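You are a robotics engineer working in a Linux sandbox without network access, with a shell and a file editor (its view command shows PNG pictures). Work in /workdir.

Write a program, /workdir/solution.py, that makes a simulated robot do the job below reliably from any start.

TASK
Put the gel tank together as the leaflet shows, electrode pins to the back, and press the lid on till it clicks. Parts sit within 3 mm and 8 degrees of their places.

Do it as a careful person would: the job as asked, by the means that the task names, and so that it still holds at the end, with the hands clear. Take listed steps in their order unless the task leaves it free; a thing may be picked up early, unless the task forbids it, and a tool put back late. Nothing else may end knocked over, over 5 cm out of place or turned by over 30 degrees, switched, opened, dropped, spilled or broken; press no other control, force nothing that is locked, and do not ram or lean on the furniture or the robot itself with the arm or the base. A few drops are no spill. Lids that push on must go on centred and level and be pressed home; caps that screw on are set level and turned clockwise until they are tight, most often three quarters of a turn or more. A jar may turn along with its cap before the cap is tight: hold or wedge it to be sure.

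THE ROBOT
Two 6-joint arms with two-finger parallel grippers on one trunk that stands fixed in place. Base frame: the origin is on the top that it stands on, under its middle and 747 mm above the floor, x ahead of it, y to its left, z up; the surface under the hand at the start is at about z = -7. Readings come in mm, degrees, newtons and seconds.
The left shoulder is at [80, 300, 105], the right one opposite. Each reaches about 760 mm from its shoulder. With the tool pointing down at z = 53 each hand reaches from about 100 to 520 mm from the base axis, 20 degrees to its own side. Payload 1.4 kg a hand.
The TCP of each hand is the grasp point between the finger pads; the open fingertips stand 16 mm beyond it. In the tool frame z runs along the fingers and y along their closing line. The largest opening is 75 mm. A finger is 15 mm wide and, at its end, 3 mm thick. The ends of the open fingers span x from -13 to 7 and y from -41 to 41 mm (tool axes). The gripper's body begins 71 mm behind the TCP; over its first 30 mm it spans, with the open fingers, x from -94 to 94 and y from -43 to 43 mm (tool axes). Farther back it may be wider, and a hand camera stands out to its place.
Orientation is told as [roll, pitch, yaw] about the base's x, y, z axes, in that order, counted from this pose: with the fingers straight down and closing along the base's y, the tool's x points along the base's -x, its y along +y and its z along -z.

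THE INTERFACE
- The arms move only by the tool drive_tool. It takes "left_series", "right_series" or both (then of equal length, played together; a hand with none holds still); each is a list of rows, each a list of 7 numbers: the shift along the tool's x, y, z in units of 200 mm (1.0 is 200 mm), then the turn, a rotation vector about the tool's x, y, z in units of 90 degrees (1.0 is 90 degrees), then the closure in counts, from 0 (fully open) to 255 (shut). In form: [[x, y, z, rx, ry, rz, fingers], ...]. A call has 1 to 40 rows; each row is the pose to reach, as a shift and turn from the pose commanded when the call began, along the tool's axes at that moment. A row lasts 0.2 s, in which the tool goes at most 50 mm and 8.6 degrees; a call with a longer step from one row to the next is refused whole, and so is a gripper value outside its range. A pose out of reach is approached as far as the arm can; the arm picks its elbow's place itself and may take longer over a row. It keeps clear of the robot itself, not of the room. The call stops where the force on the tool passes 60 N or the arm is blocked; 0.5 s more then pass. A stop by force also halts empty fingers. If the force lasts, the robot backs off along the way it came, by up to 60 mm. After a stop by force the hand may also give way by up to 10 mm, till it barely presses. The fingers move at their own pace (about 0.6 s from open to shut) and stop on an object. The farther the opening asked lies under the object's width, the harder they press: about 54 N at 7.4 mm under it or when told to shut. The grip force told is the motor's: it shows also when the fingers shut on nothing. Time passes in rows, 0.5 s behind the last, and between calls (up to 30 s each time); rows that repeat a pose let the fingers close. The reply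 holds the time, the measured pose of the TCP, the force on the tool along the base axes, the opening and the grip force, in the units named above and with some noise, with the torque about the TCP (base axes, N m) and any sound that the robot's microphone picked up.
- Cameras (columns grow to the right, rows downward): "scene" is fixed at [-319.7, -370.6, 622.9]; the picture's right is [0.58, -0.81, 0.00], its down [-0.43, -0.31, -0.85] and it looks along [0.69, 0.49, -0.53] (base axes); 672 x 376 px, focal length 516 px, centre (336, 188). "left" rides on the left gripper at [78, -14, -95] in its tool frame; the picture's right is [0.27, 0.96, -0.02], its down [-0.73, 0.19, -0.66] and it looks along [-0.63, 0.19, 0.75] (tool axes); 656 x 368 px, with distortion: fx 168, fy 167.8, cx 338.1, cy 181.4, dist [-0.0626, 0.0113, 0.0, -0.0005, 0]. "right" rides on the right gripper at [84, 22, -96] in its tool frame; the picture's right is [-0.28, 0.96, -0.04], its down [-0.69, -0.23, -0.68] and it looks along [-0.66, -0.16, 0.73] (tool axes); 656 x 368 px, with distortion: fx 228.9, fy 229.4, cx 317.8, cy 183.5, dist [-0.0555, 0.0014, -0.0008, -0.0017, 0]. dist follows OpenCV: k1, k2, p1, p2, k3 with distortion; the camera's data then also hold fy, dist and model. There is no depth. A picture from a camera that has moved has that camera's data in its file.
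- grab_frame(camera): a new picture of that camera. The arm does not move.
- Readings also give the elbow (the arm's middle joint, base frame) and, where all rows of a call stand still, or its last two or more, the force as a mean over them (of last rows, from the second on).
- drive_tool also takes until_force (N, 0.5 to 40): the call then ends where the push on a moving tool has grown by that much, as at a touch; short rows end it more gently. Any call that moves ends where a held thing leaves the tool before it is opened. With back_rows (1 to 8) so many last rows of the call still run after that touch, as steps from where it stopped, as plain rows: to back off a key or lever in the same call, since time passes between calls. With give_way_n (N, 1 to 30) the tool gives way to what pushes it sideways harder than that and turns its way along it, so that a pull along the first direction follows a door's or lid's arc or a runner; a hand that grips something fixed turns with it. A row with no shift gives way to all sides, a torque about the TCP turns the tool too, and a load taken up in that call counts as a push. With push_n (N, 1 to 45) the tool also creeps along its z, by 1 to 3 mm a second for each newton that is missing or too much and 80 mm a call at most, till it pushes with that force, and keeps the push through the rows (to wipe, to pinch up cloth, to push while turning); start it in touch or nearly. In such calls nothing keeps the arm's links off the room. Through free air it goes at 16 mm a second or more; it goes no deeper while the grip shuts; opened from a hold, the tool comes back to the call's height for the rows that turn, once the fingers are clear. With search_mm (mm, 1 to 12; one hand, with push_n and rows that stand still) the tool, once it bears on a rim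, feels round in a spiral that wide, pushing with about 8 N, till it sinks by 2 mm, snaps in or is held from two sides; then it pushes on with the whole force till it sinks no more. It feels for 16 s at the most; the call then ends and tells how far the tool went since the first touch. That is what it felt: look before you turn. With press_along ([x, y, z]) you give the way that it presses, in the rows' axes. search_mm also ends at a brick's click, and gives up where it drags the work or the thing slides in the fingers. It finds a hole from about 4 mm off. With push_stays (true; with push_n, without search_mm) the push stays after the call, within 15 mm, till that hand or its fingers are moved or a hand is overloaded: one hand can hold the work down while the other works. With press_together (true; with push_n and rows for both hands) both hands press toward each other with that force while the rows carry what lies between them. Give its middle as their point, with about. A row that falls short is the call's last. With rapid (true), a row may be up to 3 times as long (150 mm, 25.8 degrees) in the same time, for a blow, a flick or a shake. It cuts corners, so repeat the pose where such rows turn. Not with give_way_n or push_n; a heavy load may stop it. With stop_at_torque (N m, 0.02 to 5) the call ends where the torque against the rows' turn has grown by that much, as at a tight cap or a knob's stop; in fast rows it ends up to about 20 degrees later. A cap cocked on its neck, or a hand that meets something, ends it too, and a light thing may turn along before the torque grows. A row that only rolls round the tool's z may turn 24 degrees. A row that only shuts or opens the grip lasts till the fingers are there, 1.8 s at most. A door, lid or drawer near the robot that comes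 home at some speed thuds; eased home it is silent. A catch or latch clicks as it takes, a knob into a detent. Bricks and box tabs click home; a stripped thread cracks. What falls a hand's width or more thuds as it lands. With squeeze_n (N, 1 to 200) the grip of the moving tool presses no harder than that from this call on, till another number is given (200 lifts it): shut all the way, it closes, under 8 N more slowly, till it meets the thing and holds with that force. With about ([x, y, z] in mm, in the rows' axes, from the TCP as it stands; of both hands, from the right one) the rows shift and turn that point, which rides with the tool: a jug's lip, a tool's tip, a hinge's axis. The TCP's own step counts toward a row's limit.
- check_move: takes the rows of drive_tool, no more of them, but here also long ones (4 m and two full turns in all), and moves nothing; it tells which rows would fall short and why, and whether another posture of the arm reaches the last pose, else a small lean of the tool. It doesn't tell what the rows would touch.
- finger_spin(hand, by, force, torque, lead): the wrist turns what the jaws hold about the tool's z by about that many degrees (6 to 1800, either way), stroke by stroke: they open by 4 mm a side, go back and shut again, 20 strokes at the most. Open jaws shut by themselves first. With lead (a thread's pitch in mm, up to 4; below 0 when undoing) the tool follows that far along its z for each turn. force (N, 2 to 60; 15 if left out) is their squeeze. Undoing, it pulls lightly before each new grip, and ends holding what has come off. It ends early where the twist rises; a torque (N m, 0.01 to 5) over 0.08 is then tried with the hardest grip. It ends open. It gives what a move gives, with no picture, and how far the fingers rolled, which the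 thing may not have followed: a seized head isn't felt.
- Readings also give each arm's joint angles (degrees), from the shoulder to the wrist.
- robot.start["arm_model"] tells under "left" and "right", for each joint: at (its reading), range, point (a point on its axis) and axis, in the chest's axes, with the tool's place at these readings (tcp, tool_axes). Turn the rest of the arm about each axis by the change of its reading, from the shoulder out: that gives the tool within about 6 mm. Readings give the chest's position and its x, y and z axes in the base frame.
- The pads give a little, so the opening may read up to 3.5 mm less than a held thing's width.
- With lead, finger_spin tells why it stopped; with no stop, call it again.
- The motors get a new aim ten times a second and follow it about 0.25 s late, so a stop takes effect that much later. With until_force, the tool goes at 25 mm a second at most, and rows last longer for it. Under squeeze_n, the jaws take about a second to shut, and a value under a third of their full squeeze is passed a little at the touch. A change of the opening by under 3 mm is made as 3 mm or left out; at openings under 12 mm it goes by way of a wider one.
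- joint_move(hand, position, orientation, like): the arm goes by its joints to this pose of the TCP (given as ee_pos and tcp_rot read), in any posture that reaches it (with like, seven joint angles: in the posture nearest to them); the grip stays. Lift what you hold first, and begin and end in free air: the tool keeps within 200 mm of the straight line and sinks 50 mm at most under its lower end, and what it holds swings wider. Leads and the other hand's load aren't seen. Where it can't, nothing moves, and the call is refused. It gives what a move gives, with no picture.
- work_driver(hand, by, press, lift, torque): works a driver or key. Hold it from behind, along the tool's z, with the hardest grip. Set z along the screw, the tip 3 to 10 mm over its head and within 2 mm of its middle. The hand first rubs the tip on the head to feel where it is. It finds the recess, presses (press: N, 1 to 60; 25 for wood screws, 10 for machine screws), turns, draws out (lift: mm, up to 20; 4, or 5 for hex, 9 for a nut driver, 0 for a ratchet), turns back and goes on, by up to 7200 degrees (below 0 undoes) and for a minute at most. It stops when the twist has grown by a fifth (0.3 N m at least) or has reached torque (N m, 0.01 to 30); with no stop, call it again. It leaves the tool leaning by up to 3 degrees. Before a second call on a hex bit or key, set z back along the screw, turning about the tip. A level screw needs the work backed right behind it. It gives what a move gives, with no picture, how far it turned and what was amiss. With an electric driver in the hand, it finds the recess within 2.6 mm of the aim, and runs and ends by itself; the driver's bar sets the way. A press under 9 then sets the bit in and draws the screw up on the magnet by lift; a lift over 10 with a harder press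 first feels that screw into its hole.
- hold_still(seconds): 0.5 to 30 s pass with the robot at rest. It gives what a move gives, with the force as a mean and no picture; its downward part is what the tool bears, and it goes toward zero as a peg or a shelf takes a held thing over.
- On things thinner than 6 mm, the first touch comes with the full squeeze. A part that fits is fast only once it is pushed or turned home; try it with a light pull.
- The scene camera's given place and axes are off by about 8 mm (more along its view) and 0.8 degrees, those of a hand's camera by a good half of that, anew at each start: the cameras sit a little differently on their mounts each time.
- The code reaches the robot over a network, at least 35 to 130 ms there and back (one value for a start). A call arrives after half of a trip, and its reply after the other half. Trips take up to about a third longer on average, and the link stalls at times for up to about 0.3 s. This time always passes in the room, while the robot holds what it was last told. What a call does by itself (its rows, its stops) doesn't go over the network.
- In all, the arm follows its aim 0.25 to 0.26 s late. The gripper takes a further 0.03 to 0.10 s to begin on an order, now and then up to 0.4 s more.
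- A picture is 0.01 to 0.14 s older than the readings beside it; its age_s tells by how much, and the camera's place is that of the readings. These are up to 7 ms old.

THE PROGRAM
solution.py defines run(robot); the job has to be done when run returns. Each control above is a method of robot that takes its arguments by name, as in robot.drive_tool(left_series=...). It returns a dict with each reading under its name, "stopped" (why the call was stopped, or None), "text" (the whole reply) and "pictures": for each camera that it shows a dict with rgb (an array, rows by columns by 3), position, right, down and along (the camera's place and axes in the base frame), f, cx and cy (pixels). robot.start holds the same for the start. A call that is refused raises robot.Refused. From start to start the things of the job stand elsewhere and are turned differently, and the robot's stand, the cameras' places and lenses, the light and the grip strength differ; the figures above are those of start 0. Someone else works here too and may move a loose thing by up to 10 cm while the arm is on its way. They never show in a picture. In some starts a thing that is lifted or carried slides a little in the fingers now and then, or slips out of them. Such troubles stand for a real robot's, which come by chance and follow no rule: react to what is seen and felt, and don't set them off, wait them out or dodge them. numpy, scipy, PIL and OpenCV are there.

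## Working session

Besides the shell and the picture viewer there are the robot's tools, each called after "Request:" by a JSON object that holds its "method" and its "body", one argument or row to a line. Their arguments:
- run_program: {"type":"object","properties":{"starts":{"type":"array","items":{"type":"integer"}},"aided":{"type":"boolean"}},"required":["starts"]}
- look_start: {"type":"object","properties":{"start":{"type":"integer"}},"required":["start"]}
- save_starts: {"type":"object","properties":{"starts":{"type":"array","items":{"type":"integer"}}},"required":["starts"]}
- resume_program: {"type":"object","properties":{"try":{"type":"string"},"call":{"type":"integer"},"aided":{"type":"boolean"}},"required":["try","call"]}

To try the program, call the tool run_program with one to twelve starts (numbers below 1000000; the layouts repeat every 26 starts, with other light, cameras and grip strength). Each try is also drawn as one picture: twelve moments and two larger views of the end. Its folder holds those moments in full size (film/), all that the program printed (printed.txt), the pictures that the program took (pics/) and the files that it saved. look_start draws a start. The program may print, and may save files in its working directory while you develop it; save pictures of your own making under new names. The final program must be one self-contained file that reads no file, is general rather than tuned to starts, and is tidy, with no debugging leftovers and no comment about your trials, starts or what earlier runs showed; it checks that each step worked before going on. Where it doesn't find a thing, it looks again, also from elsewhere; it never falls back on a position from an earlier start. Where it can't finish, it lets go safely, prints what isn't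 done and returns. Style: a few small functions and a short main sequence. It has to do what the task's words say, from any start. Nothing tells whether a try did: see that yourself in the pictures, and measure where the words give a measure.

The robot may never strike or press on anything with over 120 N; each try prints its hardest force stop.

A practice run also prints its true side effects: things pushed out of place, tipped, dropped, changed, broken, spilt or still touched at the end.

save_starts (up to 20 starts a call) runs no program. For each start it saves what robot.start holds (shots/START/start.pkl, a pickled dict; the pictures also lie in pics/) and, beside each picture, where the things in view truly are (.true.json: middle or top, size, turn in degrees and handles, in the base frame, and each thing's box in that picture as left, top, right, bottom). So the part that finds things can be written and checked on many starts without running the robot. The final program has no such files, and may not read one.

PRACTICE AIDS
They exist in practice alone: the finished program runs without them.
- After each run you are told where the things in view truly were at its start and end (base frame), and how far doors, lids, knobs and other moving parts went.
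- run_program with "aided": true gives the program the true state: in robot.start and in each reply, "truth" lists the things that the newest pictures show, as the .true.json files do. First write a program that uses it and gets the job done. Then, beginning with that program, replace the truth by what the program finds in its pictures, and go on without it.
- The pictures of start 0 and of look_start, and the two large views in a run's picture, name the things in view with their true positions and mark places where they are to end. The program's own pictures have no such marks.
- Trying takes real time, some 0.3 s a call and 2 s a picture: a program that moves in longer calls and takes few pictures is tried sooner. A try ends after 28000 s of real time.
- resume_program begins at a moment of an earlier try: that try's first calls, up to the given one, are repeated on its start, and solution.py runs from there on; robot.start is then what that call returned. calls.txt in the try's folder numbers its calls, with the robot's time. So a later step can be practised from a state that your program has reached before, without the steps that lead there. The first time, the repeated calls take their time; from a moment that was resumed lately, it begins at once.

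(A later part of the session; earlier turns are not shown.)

View /workdir/v/a.png

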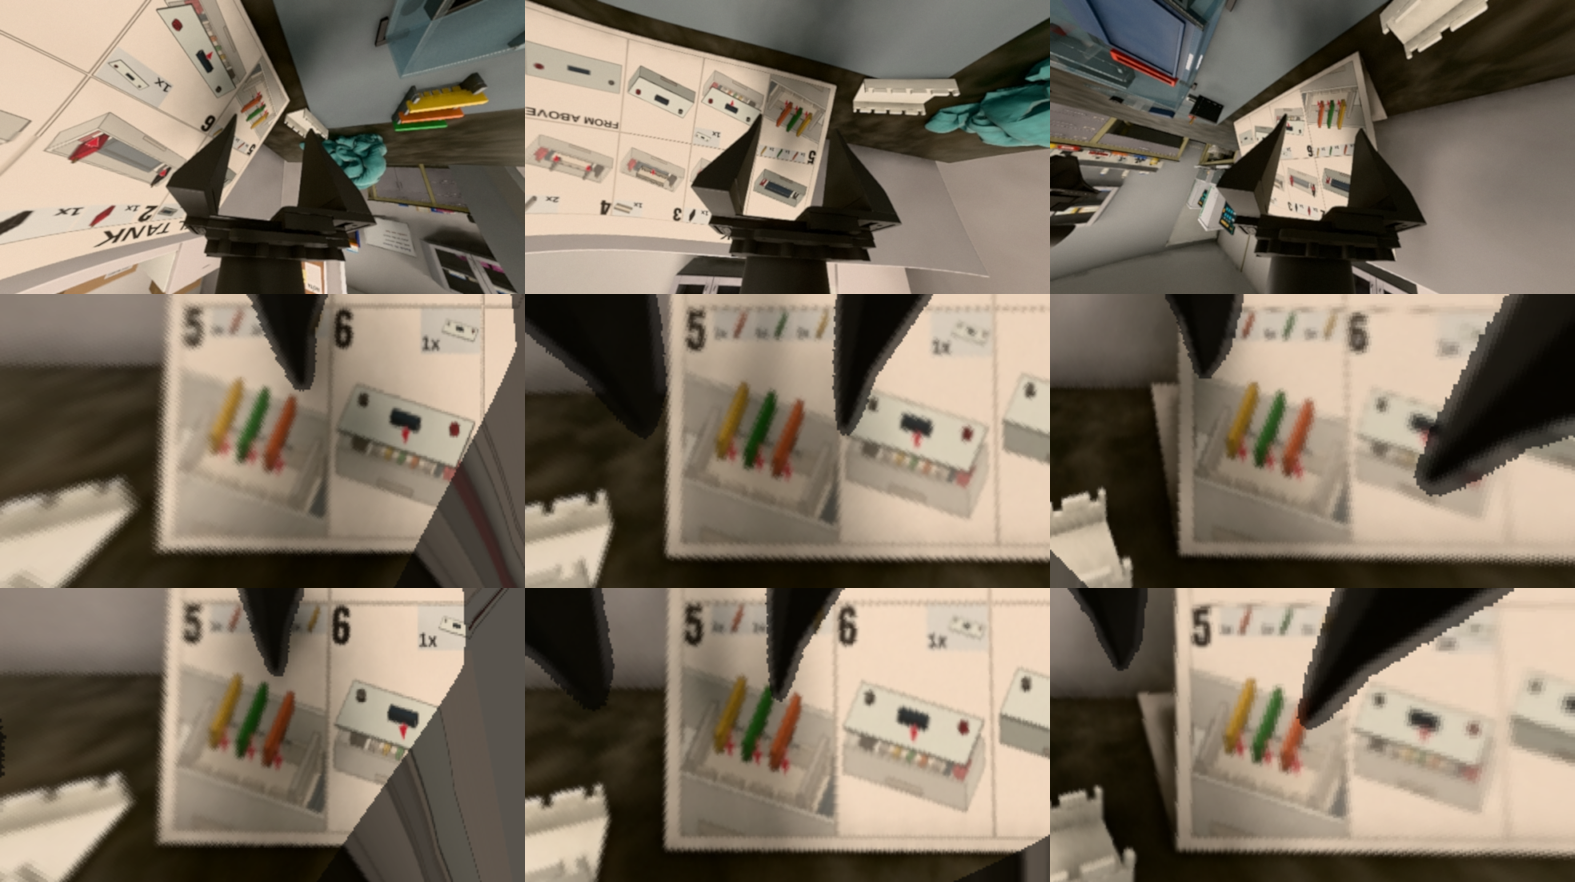

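```bash
cd /workdir && cat build.sh && cat lf.py && cat src/5_find.py && wc -l src/*
```

```text
#!/bin/bash
cd /workdir
cat src/*.py > core.py
if [ "$1" = dev ]; then shift; cat core.py "$@" dev.py > solution.py; else
  grep -vE '^\s*(note\(|print\(len\(REC)' core.py > solution.py; fi
python3 -c "import solution; solution.run" && wc -l solution.py
"""cache the leaflet views (and comb views) of runs, replayed with the run's own code"""
import sys,os
from rp import *
def leaf(run):
    f=f'v/{run}.leaf.pkl'
    if not os.path.exists(f):
        src=open(f'runs/{run}/solution.py').read().split('\nimport pickle as _pickle')[0]
        g={'note':lambda *a,**k:None,'print':lambda *a:None,'REC':type('R',(),{'log':[]}),'__name__':'x'}; exec(src,g); R=Replay(run); out=dict(views=[],hues=[]); ph,ch=g['photograph'],g['comb_hue']
        def spy(b,spot,turns):
            V=ph(b,spot,turns)
            if len(turns)==1: out['views']+=[(v.picture,v.pose,v.free) for v in V]
            return V
        def spy2(c,V): h=ch(c,V); out['hues'].append(h); return h
        g['photograph'],g['comb_hue']=spy,spy2
        try: g['survey'](g['Bench'](R))
        except (End,g['Trouble']) as e: print(run,'end:',e,R.i)
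        pickle.dump(out,open(f,'wb'))
    o=pickle.load(open(f,'rb')); V=[]
    for pic,w,free in o['views']: v=View(pic); v.pose,v.free=w,free; V.append(v)
    return V,o['hues']
if __name__=='__main__':
    for r in sys.argv[1:]: V,h=leaf(r.replace('runs/','')); print(r,len(V),np.sort(h).round(),flush=True)
# ---------------------------------------------------------------- finding things

OVERVIEWS = [(270, 150, 30), (290, 130, 60), (270, 210, 5), (250, 60, 20), (240, 110, 0)]
SEARCH_REACH = 115
UPRIGHT = [pose()]
FALLEN = [*pose(ry=range(-90, 91, 15)), *pose(rx=(-90, -40, -20, 20, 40, 90))]


def calibrate_bracket(bench, arm, views):
    """Learn how the camera sits from the outline of the open fingers, which all views share."""
    view = View(dict(views[0].picture, rgb=np.mean([each.rgb for each in views], 0)))
    hand, eye = hand_shape(WIDEST), arm.mount[:3, 3]
    index = visible(view, hand, inv(arm.mount))
    index = index[(hand.facing(eye, index) == 1) & (hand.points[index, 2] > -56)]
    outward = unit(np.cross(hand.along[index], hand.points[index] - eye))
    outward *= np.sign((outward * hand.normals[:, index].sum(0)).sum(1))[:, None]
    tries = inv(arm.mount @ pose(*grid(range(-10, 11), range(-10, 11), range(-16, 17, 2))))
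    light = np.log(view.rgb.mean(2) + 15)
    inner, outer = (light[view.cells(moved(tries, hand.points[index] + side * outward))[:2]]
                    for side in BOTH)
    best = tries[np.tanh(3 * (outer - inner)).mean(1).argmax()]
    found = match(view, hand, index, best, np.diag([1, 1, 1, 0.1, 0.1, 0.1]))
    bench.belief.fuse(lambda state: inv(arm.lens(state)), found)
    return found.score


def find_kit(bench, arm, view):
    """Search a picture for the kit, trying each red patch as the tank's red slot."""
    belief, best = bench.belief, None
    view.cover(hand_shape(WIDEST), inv(arm.lens(belief.mean)))
    cameras = arm.camera(RANDOM.multivariate_normal(belief.mean, belief.cov, 2500, method="eigh"))
    rays = np.stack(grid(*[np.arange(-2, 2, 0.01)] * 2, 1), 1)
    slot = pose(SLOT_X, 0, RIM - 7)

    def score(slots):
        total, count = edge_score(view, KIT, slots @ inv(slot), 400)
        return total / (count + 60)

    for patch in blobs(vivid_colours(view.rgb)["red"] * view.free > 0.5, 4):
        ray = rays[norm(view.project(rays) - patch.mean(0), axis=1).argmin()]
        sight, guesses = cameras[:, :3, :3] @ ray, cameras.copy()
        guesses[:, :3, 3] = slot[:3, 3] + sight * ((cameras[:, 2, 3] - slot[2, 3]) / sight[:, 2])[:, None]
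        slots = inv(guesses) @ slot
        for placed in climb(slots[np.argsort(-score(slots))[:16]], score, [3, 3, 4, 2, 2, 2], 8)[:3]:
            placed = placed @ inv(slot)
            index = visible(view, KIT, placed)
            if len(index) > 250:
                found = match(view, KIT, index, placed, np.diag([4, 4, 9, 1, 1, 1]))
                best = found if best is None or found.score > best.score else best
    if best is None or best.score < 0.42:
        return False
    belief.fuse(lambda state: inv(arm.camera(state)), best)
    return True


def get_bearings(bench, arm):
    """Look down from high up, before anything is known, to calibrate the camera and find the kit."""
    def overview(x, y, heading):
        arm.send([pointing(x, arm.side * y, 185, -arm.side * heading, 15)] * 2)
        return bench.snap(arm)

    calibrate_bracket(bench, arm, [overview(*place) for place in OVERVIEWS[2::-1]])
    if not any(find_kit(bench, arm, overview(*place)) for place in OVERVIEWS):
        raise Trouble("the tank was not found")
    arm.park()


def viewpoint(bench, arm, target, turn):
    """A free pose that looks at a spot on the bench, turned about so far from the arm's line."""
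    x, y = target - arm.base()
    heading, lean, back = grid(range(-90, 91, 10), range(0, 61, 5), range(110, 400, 20))
    tools = pointing(*target, 10, np.degrees(np.arctan2(y, x)) + heading, lean) @ pose(z=-back)
    hand, cost = hand_shape(WIDEST), abs(heading - turn) + abs(lean - 15) + back / 2
    usable = (arm.slack(tools) > 2) & (moved(tools, hand.skin[::9])[..., 2].min(1) > SAFE_HEIGHT + 5)
    return next((tool for tool in tools[usable][np.argsort(cost[usable])]
                 if bench.room(hand, bench.hand(tool)) > 10), None)


def photograph(bench, target, turns):
    """Views of a spot from several sides, by the nearer arm."""
    arm, views = min(bench.arms, key=lambda arm: norm(target - arm.base())), []
    arm.take_over()
    for turn in turns:
        tool = viewpoint(bench, arm, target, turn)
        if tool is not None:
            arm.travel(tool)
            views.append(bench.look(arm))
            discount(bench, views[-1])
    return views


def discount(bench, view):
    """Mark the edges in a view that the leaflet and the things already found explain."""
    points = [moved(LEAFLET, np.stack(grid(range(-240, 300, 3), range(-15, 300, 3), 0), 1))]
    points += [moved(where, shape.points[visible(view, shape, inv(view.pose) @ where)])
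               for shape, where in bench.things()]
    view.known[view.cells(moved(inv(view.pose), np.vstack(points)))[:2]] = 1


def likeness(views, shape, poses, count):
    """A quick measure of how well a shape fits the views at each pose."""
    total, seen = np.sum([edge_score(view, shape, inv(view.pose) @ poses, count) for view in views], 0)
    paints = paint_scores(views, shape, poses)
    return total / (seen + 0.5 * count) + (0.5 * np.mean(paints, 0) if paints else 0)


def confirm(bench, part, views, where, spread):
    """Fit a part in one view after the other. Return its pose and how well it fits them all."""
    cov, total, count = np.diag(np.square(spread)), 0, 20
    for view in sorted(views, key=lambda view: norm(view.pose[:3, 3] - where[:3, 3])):
        expected = inv(view.pose) @ where
        index = visible(view, part.shape, expected, bench.blockers(view.pose, part)[2:])
        if len(index) >= 15:
            found = match(view, part.shape, index, expected, cov)
            where, cov = view.pose @ found.pose, inv(inv(cov) + found.weight) + 0.05 * np.eye(6)
            total, count = total + found.score * len(index), count + len(index)
    return where, total / count


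def distinct(poses, scores, count):
    """The best poses, leaving out those close to a better one."""
    poses, chosen = poses[np.argsort(-scores)[:3000]], []
    while len(poses) and len(chosen) < count:
        chosen.append(poses[0])
        poses = poses[norm((poses - poses[0])[:, :3] * [25, 25, 25, 1], axis=(1, 2)) > 8]
    return np.array(chosen)


def relief(bench, but, corner):
    """A map of the height of everything on the bench, from a corner on and a millimetre a pixel."""
    heights = np.zeros((600, 600), np.float32)
    solids = [moved(where, solid) for shape, where in bench.things(but) for solid in shape.corners]
    for solid in sorted(solids, key=lambda solid: solid[:, 2].max()):
        cv2.fillConvexPoly(heights, cv2.convexHull(np.int32(solid[:, :2] - corner)), solid[:, 2].max())
    return heights


def sweep(bench, part, views, stances, middle):
    """The likeliest poses of a part that lies round a spot, on the board or on other things."""
    shape, heights = part.shape, relief(bench, part, middle - 300)
    steps = np.arange(-SEARCH_REACH, SEARCH_REACH, 3.5)
    poses, scores = [], []
    for stance, turn in itertools.product(stances, range(0, 360 // len(part.turns), 6)):
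        lying = pose(*RANDOM.uniform(-2, 2, 2), rz=turn) @ stance @ pose(*-shape.points.mean(0))
        x, y = grid(steps, steps)
        skin = moved(lying, shape.skin[::1 + len(shape.skin) // 200])
        under = heights[np.int32(300 + y[:, None] + skin[:, 1]), np.int32(300 + x[:, None] + skin[:, 0])]
        low, high = -skin[:, 2].min(), (under - skin[:, 2]).max(1)
        tries = pose(*middle) @ np.vstack([pose(x, y, low), pose(x, y, high)[abs(high - low) > 3]]) @ lying
        if shape.paint:
            tries = tries[np.argsort(-sum(paint_scores(views, shape, tries)))[:600]]
        fit = likeness(views, shape, tries, 48)
        best = np.argsort(-fit)[:100]
        poses.append(tries[best])
        scores.append(fit[best])
    return distinct(np.concatenate(poses), np.concatenate(scores), 20 + 4 * len(stances))


def search(bench, part, views, stances, middle):
    """Look for a part round a spot, in any of the stances and at any turn; None if not there."""
    shape, centre = part.shape, part.shape.points.mean(0)

    def is_vacant(where):
        return all(other.distance(moved(inv(placed) @ where, centre[None])) > 1
                   for other, placed in bench.things(part))

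    rocking = 3 if stances is FALLEN or np.ptp(shape.skin[:, 0]) > 100 else 0.7
    spread = [2, 2, rocking, rocking, rocking, 2.5]
    poses = climb(sweep(bench, part, views, stances, middle),
                  lambda tries: likeness(views, shape, tries, 150), spread)
    poses = [where for where in distinct(poses, -np.arange(len(poses)), 100) if is_vacant(where)]
    homes = [home for home in part.homes if norm(home[:2, 3] - middle) < SEARCH_REACH]
    sightings = []
    for where in homes + poses[:3 + len(stances)]:
        where, fit = confirm(bench, part, views, where, spread)
        paints = paint_scores(views, shape, where) or [1]
        if fit > 0.45 and min(paints) > 0.4 and is_vacant(where):
            note(f"sighting {part.name} {fit:.2f} room {bench.room(shape, where, part):.1f} {untwist(where)}")
            sightings.append((fit + 2 * likeness(views, shape, where[None], 150)[0], where))
    return max(sightings, key=lambda sighting: sighting[0], default=(0, None))[1]


def locate(bench, parts, spots, stances=UPRIGHT):
    """Find the parts, first at the given spots, then all over the bench. Return the last views."""
    others = sorted(itertools.product((-330, -150, 0, 150, 330), (-90, 90)),
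                    key=lambda other: norm(np.subtract(other, spots[0])))
    for spot in np.array([*spots, *others]):
        views = photograph(bench, spot, (-60, 0, 60))
        for part in parts:
            if part.anchor is None and views:
                part.lay(search(bench, part, views, stances, spot))
        if all(part.anchor is not None for part in parts):
            return views
    raise Trouble(f"the {parts[0].name} was not found")


def hue_of(rgb):
    return (cv2.cvtColor(np.float32(rgb), cv2.COLOR_RGB2HSV)[..., 0] + 30) % 360 - 30


def comb_hue(comb, views):
    points = moved(comb.pose(), COMB.paint[0][1][:8])
    cells = [view.cells(moved(inv(view.pose), points)) for view in views]
    colours = np.vstack([view.rgb[row[seen], column[seen]] for view, (row, column, seen) in zip(views, cells)])
    return np.median(hue_of(colours[None]))


def read_comb_order(bench):
    """The combs' colours from left to right on the leaflet: 0 is orange, 1 yellow, 2 green."""
    up, x = np.mgrid[30:115, -260:20]
    sheet = moved(LEAFLET, np.stack([x, up, 0 * x], -1))
    for spot, turn in itertools.product(((-130, 200), (-170, 230), (-90, 170)), (60, 0, -60)):
        for view in photograph(bench, np.array(spot), [turn]):
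            row, column, seen = view.cells(moved(inv(view.pose), sheet))
            rgb = np.float32(200 * view.rgb[row, column] / np.percentile(view.rgb[row, column], 75, (0, 1)))
            vivid, hue = seen & (vivid_colours(rgb)["warm"] > 0.9), hue_of(rgb)
            patches = [patch for low, high in ((10, 36), (40, 68), (90, 160))
                       for patch in blobs(vivid & (low < hue) & (hue < high), 1) if len(patch) > 90]
            if len(patches) == 3:
                middles = np.array([patch.mean(0) for patch in patches])
                if (np.ptp(middles, axis=0) < (55, 20)).all():
                    return np.argsort(middles[:, 0])
    raise Trouble("the leaflet could not be read")


def survey(bench):
    """Find the kit and all its parts, and sort the combs as the leaflet shows them."""
    for arm in bench.arms:
        arm.send([pose(z=45) @ arm.command @ pose(ry=-8)])
    for arm in bench.arms:
        get_bearings(bench, arm)
    locate(bench, [bench.lid], [(320, 20)])
    locate(bench, bench.electrodes, HOLDERS)
    locate(bench, [bench.tray], [(-300, 110)])
    views = locate(bench, bench.combs, [COMB_RACK[2:]])
    by_hue = sorted(bench.combs, key=lambda comb: comb_hue(comb, views))
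    bench.combs = [by_hue[colour] for colour in read_comb_order(bench)]
    locate(bench, bench.gates, [GATE_RACK[2:]])


  258 src/1_geometry.py
  234 src/2_vision.py
  203 src/3_arm.py
  164 src/4_bench.py
  240 src/5_find.py
   91 src/6_plan.py
  243 src/7_act.py
 1433 total
```

```bash
cd /workdir && ls runs | tr '\n' ' '; (ls -d runs/019_* | head -12 | xargs -n1 python3 lf.py > /tmp/lf1.txt 2>&1 &) ; (ls -d runs/016_* | xargs -n1 python3 lf.py > /tmp/lf2.txt 2>&1 &) ; cat src/1_geometry.py src/2_vision.py
```

```text
004_start14 004_start8 005_start1 005_start10 005_start23 006_start1 006_start10 007_start0 007_start12 007_start17 007_start2 007_start3 007_start5 007_start7 007_start9 008_start0 008_start11 008_start16 008_start25 008_start3 008_start8 009_start22 009_start6 010_start22 010_start6 011_start22 011_start3 011_start6 012_start22 012_start6 013_start22 013_start6 014_start10 014_start22 014_start3 014_start6 015_start0 015_start1 015_start11 015_start12 015_start16 015_start17 015_start19 015_start2 015_start23 015_start25 015_start5 015_start8 016_start30 016_start33 016_start35 016_start39 016_start40 016_start41 016_start44 016_start47 016_start53 016_start60 016_start71 016_start77 017_start15 017_start18 017_start20 017_start4 017_start7 017_start9 018_start13 018_start15 018_start18 018_start20 018_start21 018_start4 018_start7 018_start9 019_start52 019_start54 019_start55 019_start57 019_start58 019_start62 019_start63 019_start64 019_start68 019_start69 019_start72 019_start74 """Put the gel tank together: electrodes, tray, gates, combs, lid.

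Every picture of a hand camera is matched, edge by edge, against models of the kit. A Kalman
filter turns the matches into the places of the parts and the errors of both arms. All poses are
in the kit's frame and at its nominal size: origin on the board under the tank's middle, x to
the right, y to the back, z up; lengths in mm, angles in degrees.
"""
import contextlib
import copy
import functools
import itertools
from collections import namedtuple

import cv2
import numpy as np
from numpy.linalg import inv, norm
from scipy.linalg import block_diag
from scipy.spatial.transform import Rotation

RANDOM = np.random.default_rng(0)
BOTH = (-1, 1)
WIDEST, FINGERTIP = 75, 16


class Trouble(Exception):
    """A step did not work out."""


# ---------------------------------------------------------------- poses

def twist(vector):
    """Poses from shifts and rotation vectors, six numbers each."""
    vector = np.asarray(vector, float)
    poses = np.tile(np.eye(4), vector.shape[:-1] + (1, 1))
    turns = Rotation.from_rotvec(np.radians(vector[..., 3:]).reshape(-1, 3)).as_matrix()
    poses[..., :3, :3] = turns.reshape(vector.shape[:-1] + (3, 3))
    poses[..., :3, 3] = vector[..., :3]
    return poses


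def untwist(poses):
    turns = Rotation.from_matrix(poses[..., :3, :3].reshape(-1, 3, 3)).as_rotvec(degrees=True)
    return np.concatenate([poses[..., :3, 3], turns.reshape(poses.shape[:-2] + (3,))], -1)


def pose(x=0, y=0, z=0, rx=0, ry=0, rz=0):
    return twist(np.stack(np.broadcast_arrays(x, y, z, rx, ry, rz), -1))


def pointing(x, y, z, heading, lean):
    """A tool that points down and leans toward its heading, with its camera behind."""
    return pose(x, y, z, rz=heading) @ pose(ry=180 - np.asarray(lean))


def turned(poses, vectors):
    return vectors @ np.swapaxes(poses[..., :3, :3], -1, -2)


def moved(poses, points):
    return turned(poses, points) + poses[..., None, :3, 3]


def apart(one, other):
    """How far two poses differ, counting a degree as a millimetre."""
    return norm(untwist(inv(one) @ other), axis=-1)


def tilt(poses):
    """The angle between a pose's z axis and the vertical."""
    return np.degrees(np.arccos(np.minimum(abs(poses[..., 2, 2]), 1)))


def levelled(where):
    """The pose with its steepest axis stood upright, if it is nearly so."""
    axis = where[:3, abs(where[2, :3]).argmax()]
    about, turn = pose(*where[:3, 3]), np.degrees(np.cross(axis * np.sign(axis[2]), [0, 0, 1]))
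    return about @ pose(0, 0, 0, *turn) @ inv(about) @ where if norm(turn) < 14 else where


def unit(vectors):
    return vectors / (norm(vectors, axis=-1, keepdims=True) + 1e-9)


def ramp(value, zero, one):
    return np.clip((value - zero) / (one - zero), 0, 1)


def grid(*axes):
    return [mesh.ravel() for mesh in np.meshgrid(*axes, indexing="ij")]


# ---------------------------------------------------------------- shapes

def rectangle(x0, x1, y0, y1, z):
    return [(x0, y0, z), (x1, y0, z), (x1, y1, z), (x0, y1, z)]


def box(half_x, half_y, bottom, top, x=0, y=0):
    """A list of one solid. A solid is convex and given by its two level faces."""
    return [[rectangle(x - half_x, x + half_x, y - half_y, y + half_y, z) for z in (bottom, top)]]


def post(radius, bottom, top, x, y):
    turns = np.radians(np.arange(0, 360, 30))
    return [[[(x + radius * np.cos(a), y + radius * np.sin(a), z) for a in turns]
             for z in (bottom, top)]]


def fence(half_x, half_y, wall, bottom, top, x=0, y=0):
    """Four walls round an opening of the given size."""
    return [solid for side in BOTH for solid in
            box(wall / 2, half_y + wall, bottom, top, x + side * (half_x + wall / 2), y)
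            + box(half_x, wall / 2, bottom, top, x, y + side * (half_y + wall / 2))]


def notched_walls(half_x, notches, x=0, y=0):
    """The two walls of the tray or of a rack."""
    ends = [-half_x] + [notch + side * 3.6 for notch in notches for side in BOTH] + [half_x]
    teeth = [solid for side in BOTH for a, b in zip(ends[::2], ends[1::2])
             for solid in box((b - a) / 2, 1.9, 18, 26, x + (a + b) / 2, y + side * 26)]
    return teeth + box(half_x, 1.9, 0, 18, x, y - 26) + box(half_x, 1.9, 0, 18, x, y + 26)


def faces(solid):
    """The outward planes of a solid: its sides, then its two level faces."""
    first, second = np.array(solid, float)
    sides = unit(np.cross(np.roll(first, -1, 0) - first, second - first))
    normals = np.vstack([sides, [[0, 0, 1]] * 2])
    anchors = np.vstack([first, first[0], second[0]])
    normals *= np.sign((normals * (anchors - np.mean(solid, (0, 1)))).sum(1))[:, None]
    return np.c_[normals, -(normals * anchors).sum(1)]


def edge_points(solid):
    """Points along a solid's edges, each with the edge's direction and its two faces' normals."""
    first, second = np.array(solid, float)
    normals, count = faces(solid)[:, :3], len(first)
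    for i, j in zip(range(count), np.roll(range(count), -1)):
        for a, b, k in (first[i], first[j], -2), (second[i], second[j], -1), (first[j], second[j], j):
            steps = int(np.clip(norm(b - a) / 2.2, 1, 120))
            for share in (np.arange(steps) + 0.501) / steps:
                yield a + share * (b - a), unit(b - a), normals[i], normals[k]


class Shape:
    """A rigid thing of convex solids: opaque ones, and unseen ones that only take up room.
    Paint lists points that show a known colour; rounded edges appear inset by the bevel."""

    def __init__(self, opaque, unseen=(), paint=(), bevel=0.25):
        solids = [*opaque, *unseen]
        planes = [faces(solid) for solid in solids]
        self.planes = np.array([np.resize(p, (max(map(len, planes)), 4)) for p in planes])
        self.opaque, self.bevel = self.planes[:len(opaque)], bevel
        self.paint = [(colour, np.array(points, float)) for colour, points in paint]
        rows = [np.array(list(edge_points(solid))) for solid in solids]
        self.skin, self.corners = np.concatenate(rows)[:, 0], [np.vstack(solid) for solid in solids]
        points, along, one, other = np.concatenate(rows[:len(opaque)]).transpose(1, 0, 2)
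        keep = 1 == sum(self.distance(points + 0.05 * (a * one + b * other), self.opaque) < 0
                        for a in BOTH for b in BOTH)
        self.along, self.normals = along[keep], np.stack([one[keep], other[keep]])
        self.sharp = (one * other).sum(1)[keep] < 0.7
        self.points = points[keep] - bevel * self.sharp[:, None] * self.normals.sum(0)

    def distance(self, points, planes=None):
        """About how far each point lies outside the solids; negative inside."""
        planes = self.planes if planes is None else planes
        return (np.inner(points, planes[..., :3]) + planes[..., 3]).max(-1).min(-1)

    def hides(self, points, eye, margin):
        """Which lines of sight pass through the opaque solids, grown by the margin."""
        near, far = (np.inner(p, self.opaque[..., :3]) + self.opaque[..., 3] - margin
                     for p in (points, eye))
        cut = near / (near - far + 1e-12)
        enter = np.where(near > 0, np.where(far > 0, 2, cut), 0).max(-1)
        leave = np.where((far > 0) & (near <= 0), cut, 1).min(-1)
        return (enter < leave).any(-1)

    def facing(self, eye, index=slice(None)):
        """For each edge point, how many of its two faces look toward the eye."""
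        normals = self.normals[:, index]
        return (np.inner(eye, normals) > (normals * self.points[index]).sum(-1)).sum(-2)

    def shows(self, eye, index=slice(None)):
        facing = self.facing(eye, index)
        return (facing == 1) | ((facing == 2) & self.sharp[index])


def gap(one, one_pose, other, other_pose):
    """The least distance between two shapes."""
    between = inv(one_pose) @ other_pose
    return min(one.distance(moved(between, other.skin)).min(),
               other.distance(moved(inv(between), one.skin)).min())


@functools.cache
def hand_shape(opening):
    """The gripper in its tool frame: wedge-shaped fingers, body, wrist and camera."""
    sections = [(-7.6, 8.4, 1.8, 11.4), (-27, 10, 5.9, -16.8), (-55, 11.4, 21.6, -58),
                (-60, 11.4, 21.6, -66)]
    fingers, tips = [], []
    for side in BOTH:
        levels = [rectangle(far, near, side * opening / 2, side * (opening / 2 + thick), z)
                  for far, near, thick, z in sections]
        fingers += zip(levels, levels[1:])
        tips += box(7, 1.5, 4, FINGERTIP - 1.5, 0, side * (opening / 2 + 1.5))
    body = box(46, max(50, opening / 2 + 23), -110, -66, -34)
    wrist, camera = box(75, 70, -270, -110, -44), box(27, 45, -135, -78, 88)
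    return Shape(fingers + body, unseen=tips + wrist + camera, bevel=0)


# ---------------------------------------------------------------- the kit

TABLE, FLOOR, PLATFORM, RIM, TANK_TOP, PIN_TOP = -8, 8.3, 26, 30, 68, 85
SLOT_X, GATE_NOTCHES, COMB_NOTCHES = 92, (-52, 52), (-26, 0, 26)
GATE_RACK, COMB_RACK = (34, (-18, 18), 175, -60), (48.5, (-33, 0, 33), -270, -30)
HOLDERS = [(175, 85), (-175, -85)]
RACK_NOTCHES = [(x + notch, y) for _, row, x, y in (GATE_RACK, COMB_RACK) for notch in row]
GATE_HANGS, COMB_HANGS = 4.5, 5.5
LEAFLET = pose(y=172, z=TABLE, rx=62)


def kit_shape():
    """The board with its racks and the tank; the table and the leaflet's room are kept clear."""
    solids = box(340, 155, TABLE, 0) + notched_walls(*GATE_RACK) + notched_walls(*COMB_RACK)
    solids += box(68, 47.5, FLOOR, PLATFORM) + fence(61.2, 29.2, 3, PLATFORM, RIM)
    for side, holder in zip(BOTH, HOLDERS):
        solids += fence(6.1, 28.6, 3.8, 0, 11.8, *holder)
        solids += fence(6.1, 28.6, 3.8, FLOOR, RIM, side * SLOT_X)
        for end in BOTH:
            solids += box(3.2, 13.2, 0, 7, side * 123.7, end * 46.3)
            solids += box(13.2, 3.2, 0, 7, side * 113.7, end * 56.3)
    leaflet = [rectangle(-240, 300, 170, 400, TABLE), rectangle(-240, 300, 323, 400, 280)]
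    tank = box(120, 52.5, 0, FLOOR) + fence(115, 47.5, 5, 0, TANK_TOP)
    return Shape(solids, unseen=tank + box(900, 500, -60, TABLE) + [leaflet], bevel=0)


def electrode_shape(colour):
    return Shape(box(5.5, 28, 0, 56) + post(1.9, 56, 76, 0, 18),
                 paint=[(colour, [(0, y, z) for y in (-20, 0, 20) for z in (20, 35, 50)]),
                        ("warm", [(0, 18, z) for z in (63, 66, 69, 72)])])


KIT = kit_shape()
TRAY = Shape(box(60, 27.9, 0, 4.5) + notched_walls(60, sorted(GATE_NOTCHES + COMB_NOTCHES)),
             paint=[("white", [(x, y, z) for x in (-52, -20, 20, 52)
                               for y, z in ((-26, 14), (0, 4), (26, 14))])], bevel=0)
GATE = Shape(box(3, 32, 13.7, 33.7) + box(3, 22.7, 0, 13.7), bevel=0.18)
COMB = Shape(box(3, 32, 12.5, 32.5), unseen=box(1, 21, 0, 12.5),
             paint=[("warm", [(0, y, z) for y in (-27, -10, 10, 27) for z in (24, 31)]
                     + [(0, y, 6) for y in (-16, -8, 8, 16)])], bevel=0.05)
LID = Shape(box(27.5, 7.3, 12.7, 32.8) + post(9.1, 12.7, 27, -SLOT_X, 18)
            + post(9.1, 12.7, 27, SLOT_X, 18),
            unseen=box(120, 52.5, 7.7, 12.7) + fence(111, 44, 3, 0, 7.7),
            paint=[("blue", [(x, 0, z) for x in (-20, 0, 20) for z in (17, 27)]),
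                   ("red", [(SLOT_X + x, 18 + y, 20) for x in (-4, 4) for y in (-4, 4)]),
                   ("black", [(x - SLOT_X, 18 + y, 20) for x in (-4, 4) for y in (-4, 4)])])


# ---------------------------------------------------------------- pictures

Match = namedtuple("Match", "pose weight pull score")
SWELL = 0.2


class View:
    """A picture with its lens; pose is the camera's place in the kit's frame, once known."""

    def __init__(self, picture):
        self.picture = picture
        self.rgb = cv2.GaussianBlur(np.asarray(picture["rgb"], np.float32), (0, 0), 0.5)
        self.slopes = [cv2.Scharr(self.rgb, -1, *order) / 32 for order in ((1, 0), (0, 1))]
        self.faint = max(5.0, 2.5 * float(np.median(norm(self.slopes[0], axis=2))))
        self.free = np.zeros(self.rgb.shape[:2], np.uint8)
        self.free[3:-3, 3:-3] = 1
        self.known, self.pose = np.zeros_like(self.free), None

    def project(self, points):
        """The pixels of points given in the camera's frame."""
        lens = self.picture
        k1, k2, p1, p2, k3 = map(float, lens["dist"])
        depth = np.maximum(points[..., 2], 0.01)
        x, y = points[..., 0] / depth, points[..., 1] / depth
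        r2 = np.minimum(x * x + y * y, 5)
        bend = 1 + r2 * (k1 + r2 * (k2 + r2 * k3)) + np.clip(2 * (p1 * y + p2 * x), -0.1, 0.1)
        return np.stack([(x * bend + p2 * r2) * lens["f"] + lens["cx"] - 0.5,
                         (y * bend + p1 * r2) * lens["fy"] + lens["cy"] - 0.5], -1)

    def cells(self, points):
        """Row and column of each point, and whether the picture shows that pixel."""
        last = np.array(self.free.shape[::-1]) - 1
        column, row = np.moveaxis(np.clip(self.project(points) + 0.5, 0, last).astype(int), -1, 0)
        central = points[..., 0] ** 2 + points[..., 1] ** 2 < 4 * points[..., 2].clip(0) ** 2
        return row, column, central & (self.free[row, column] > 0)

    def across(self, points, along):
        """The normals, in the picture, of edges through these points."""
        return unit(self.project(points + along) - self.project(points))[..., ::-1] * [-1, 1]

    def cover(self, shape, placed):
        """Mark the pixels that a shape, placed in the camera's frame, covers."""
        points = moved(placed, shape.skin)
        for planes in shape.opaque:
            own = (shape.distance(shape.skin, planes[None]) < 0.1) & (points[:, 2] > 5)
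            outline = cv2.convexHull(self.project(points[own]).astype(np.int32))
            cv2.fillConvexPoly(self.free, outline, 0)
            cv2.polylines(self.free, [outline], True, 0, 5)

    def edges_near(self, pixels, normals, reach):
        """Offsets and strengths of the clearest edges that cross each pixel's normal."""
        steps = np.arange(-reach - 1, reach + 1.1, 0.5)
        along = normals[:, ::-1] * [1, -1]
        spots = [(pixels + shift * along)[:, None] + steps[:, None] * normals[:, None]
                 for shift in (-1.2, 0, 1.2)]
        slopes = np.mean([[cv2.remap(slope, spot.astype(np.float32), None, cv2.INTER_CUBIC)
                           for slope in self.slopes] for spot in spots], 0)
        rise, skew = (norm(np.einsum("dmkc,md->mkc", slopes, way), axis=2)
                      for way in (normals, along))
        before, here, after = rise[:, :-2], rise[:, 1:-1], rise[:, 2:]
        peak = (here >= before) & (here > after) & (skew[:, 1:-1] < 0.5 * here)
        strength = peak * here ** 2 / (here ** 2 + self.faint ** 2)
        strength *= np.sqrt(here / (cv2.dilate(here, np.ones((1, 13))) + 1e-9))
        offset = steps[1:-1] + peak * (after - before) / (4 * abs(2 * here - before - after) + 1e-9)
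        best = np.argsort(-strength, axis=1)[:, :2 + reach // 3]
        return np.take_along_axis(offset, best, 1), np.take_along_axis(strength, best, 1)

    def edge_maps(self):
        """For twelve directions, how much more unexplained edge is near each pixel than round about."""
        x, y = self.slopes * (1 - cv2.dilate(self.known, np.ones((5, 5))))[..., None]
        xx, yy, xy = (cv2.GaussianBlur(p.sum(2), (0, 0), 0.8) for p in (x * x, y * y, x * y))
        maps = []
        for angle in np.radians(np.arange(0, 360, 30)):
            edge = ((xx - yy) * np.cos(angle) + 2 * xy * np.sin(angle)) / (
                xx + yy + 1.5 * self.faint ** 2)
            edge = cv2.dilate(np.float32(edge.clip(0) ** 2), np.ones((3, 3)))
            maps.append(cv2.GaussianBlur(edge, (0, 0), 1.5) - 0.6 * cv2.blur(edge, (25, 25)))
        return np.array(maps, np.float16)

    def colours(self):
        """How well each pixel fits each paint, judged against the board's own colour."""
        board = moved(inv(self.pose), np.stack(grid(range(-320, 321, 10), range(-140, 141, 10), 0), 1))
        row, column, seen = self.cells(board)
        ground = np.median(self.rgb[row[seen], column[seen]], 0) if seen.any() else 128
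        red, _, blue = np.moveaxis((self.rgb + 8) / (ground + 8), 2, 0)
        white = np.maximum(ramp(red, 1.1, 1.5), ramp(red / blue, 1.04, 1.14) * ramp(red, 0.55, 0.85))
        return dict(vivid_colours(self.rgb), white=white,
                    black=ramp(np.maximum(red, blue), 0.85, 0.5), blue=ramp(blue / red, 1.1, 1.35))


def vivid_colours(rgb):
    """Maps of red, and of warm: orange, brass, yellow or green."""
    hue, saturation, value = np.moveaxis(cv2.cvtColor(rgb, cv2.COLOR_RGB2HSV), 2, 0)
    vivid = ramp(saturation * value / (value + 20), 0.2, 0.36)
    return dict(red=vivid * ramp(abs((hue + 185) % 360 - 180), 26, 16),
                warm=vivid * ramp(hue, 6, 14) * ramp(hue, 165, 150))


def pull_to_edges(offset, strength, slope, mean, cov):
    """The twist that best lays model points on picture edges, from many tries within its prior."""
    firmness = inv(cov)
    tries = np.vstack([0 * mean, RANDOM.multivariate_normal(mean, cov, 300, method="eigh")])
    widest = np.clip(np.sqrt((slope @ cov * slope).sum(1).mean()), 1, 3)
    for width, keep in zip(np.geomspace(widest, 0.8, 7), (20, 20, 10, 6, 3, 1, 1)):
        miss = offset - (tries @ slope.T)[..., None]
        like = strength * np.exp(-0.5 * (miss / width) ** 2)
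        pick = like.argmax(2)[..., None]
        miss, like = (np.take_along_axis(a, pick, 2)[..., 0] for a in (miss, like))
        back = (mean - tries) @ firmness
        best = np.argsort((back * (mean - tries)).sum(1) - 1.5 * like.sum(1))[:keep]
        weight = (slope.T * like[best, None]) @ slope
        pull = (like * miss)[best] @ slope
        step = np.linalg.solve(weight + firmness, (pull + back[best])[..., None])[..., 0]
        tries = tries[best] + step
    return tries[0], weight[0], pull[0] - weight[0] @ step[0], like[best[0]].mean()


def match(view, shape, index, expected, cov):
    """Fit the given edge points of a shape, expected at a pose in the camera's frame. Glare and
    blur make outlines swell or shrink a little; that is fitted along and then left out."""
    placed, points = expected, shape.points[index]
    nudged = np.array([*moved(twist(0.01 * np.eye(6)), points),
                       points + 0.01 * unit(shape.normals.sum(0))[index]])
    cov = block_diag(cov, SWELL ** 2)
    for share in (1, 0.3):
        pixels = view.project(moved(placed, points))
        normals = view.across(moved(placed, points), turned(placed, shape.along[index]))
        slope = ((view.project(moved(placed, nudged)) - pixels) * normals).sum(2).T / 0.01
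        reach = int(np.clip(3 * share * np.sqrt((slope @ cov * slope).sum(1)).max(), 3, 24))
        step, weight, pull, score = pull_to_edges(*view.edges_near(pixels, normals, reach), slope,
                                                  np.r_[untwist(inv(placed) @ expected), 0], cov)
        placed = placed @ twist(step[:6])
    share = weight[:6, 6] / (weight[6, 6] + SWELL ** -2)
    return Match(placed, weight[:6, :6] - np.outer(share, weight[6, :6]),
                 pull[:6] - share * (pull[6] - step[6] / SWELL ** 2), score)


def visible(view, shape, placed, others=()):
    """Evenly spaced edge points of a shape that neither it nor the other shapes hide."""
    eye, points = inv(placed)[:3, 3], moved(placed, shape.points)
    row, column, seen = view.cells(points)
    sideways = abs((unit(shape.points - eye) * shape.along).sum(1)) < 0.95
    index = np.flatnonzero(seen & sideways & shape.shows(eye))
    index = index[~shape.hides(shape.points[index], eye, -0.03 - shape.bevel)]
    for other, where, margin in others:
        back = inv(where)
        index = index[~other.hides(moved(back, points[index]), back[:3, 3], margin)]
    return index[np.unique(row[index] // 3 * 1000 + column[index] // 3, return_index=True)[1]]


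def edge_score(view, shape, placed, count):
    """For many poses in the camera's frame: the summed edge response, and the points in view."""
    index = np.linspace(0, len(shape.points) - 1, count).astype(int)
    points = moved(placed, shape.points[index]).astype(np.float32)
    normals = view.across(points, turned(placed, shape.along[index]).astype(np.float32))
    direction = np.rint(np.arctan2(normals[..., 1], normals[..., 0]) * 12 / np.pi).astype(int) % 12
    row, column, seen = view.cells(points)
    seen &= shape.shows(-np.einsum("nji,nj->ni", placed[:, :3, :3], placed[:, :3, 3]), index)
    return (view.edge_maps[direction, row, column] * seen).sum(1, float), seen.sum(1)


def paint_scores(views, shape, poses):
    """For each paint of a shape, the share of its points that show it; a half where none is seen."""
    scores = []
    for colour, points in shape.paint:
        hits, count = 0.25, 0.5
        for view in views:
            row, column, seen = view.cells(moved(inv(view.pose) @ poses, points))
            hits = hits + (view.colours[colour][row, column] * seen).sum(-1)
            count = count + seen.sum(-1)
        scores.append(hits / count)
    return scores


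def climb(poses, score, spread, rounds=6):
    """Improve each pose by random steps that shrink; the best comes first."""
    for size in np.geomspace(1, 0.25, rounds):
        steps = RANDOM.normal(size=(len(poses), 40, 6)) * spread * size
        steps[:, 0] = 0
        tries = poses[:, None] @ twist(steps)
        scores = score(tries.reshape(-1, 4, 4)).reshape(len(poses), -1)
        poses = tries[np.arange(len(poses)), scores.argmax(1)]
    return poses[np.argsort(-scores.max(1))]


def blobs(mask, count):
    """The pixels, as column and row, of the largest patches of a mask."""
    _, labels, stats, _ = cv2.connectedComponentsWithStats(mask.astype(np.uint8))
    largest = 1 + np.argsort(-stats[1:, cv2.CC_STAT_AREA])[:count]
    return [np.argwhere(labels == i)[:, ::-1] for i in largest if stats[i, cv2.CC_STAT_AREA] > 20]


# ---------------------------------------------------------------- what is known

class Belief:
    """A Kalman filter over the kit's place and size, the arms' errors and the parts' poses."""

    def __init__(self):
        self.mean, self.cov = np.zeros(0), np.zeros((0, 0))

    def add(self, spread):
        self.mean = np.r_[self.mean, np.zeros(len(spread))]
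        self.cov = block_diag(self.cov, np.diag(np.square(spread)))
        return slice(len(self.mean) - len(spread), len(self.mean))

    def loosen(self, span, spread, keep=1.0):
        self.mean[span] *= keep
        self.cov[span] *= keep
        self.cov[:, span] *= keep
        self.cov[span, span] += np.diag(np.square(spread))

    def linearise(self, predict, around):
        states = self.mean + np.vstack([0 * self.mean, 1e-4 * np.eye(len(self.mean))])
        twists = untwist(inv(around) @ predict(states))
        return twists[0], (twists[1:] - twists[0]).T / 1e-4

    def expect(self, predict):
        """A pose that depends on the state, with its covariance."""
        expected = predict(self.mean)
        slope = self.linearise(predict, expected)[1]
        return expected, slope @ self.cov @ slope.T

    def fuse(self, predict, found):
        prior = self.mean
        for _ in range(4):
            miss, slope = self.linearise(predict, found.pose)
            gain = self.cov @ slope.T @ inv(np.eye(6) + found.weight @ slope @ self.cov @ slope.T)
            self.mean = prior + gain @ (found.pull + found.weight @ (slope @ (self.mean - prior) - miss))
        cov = self.cov - gain @ found.weight @ slope @ self.cov
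        self.cov = (cov + cov.T) / 2
```

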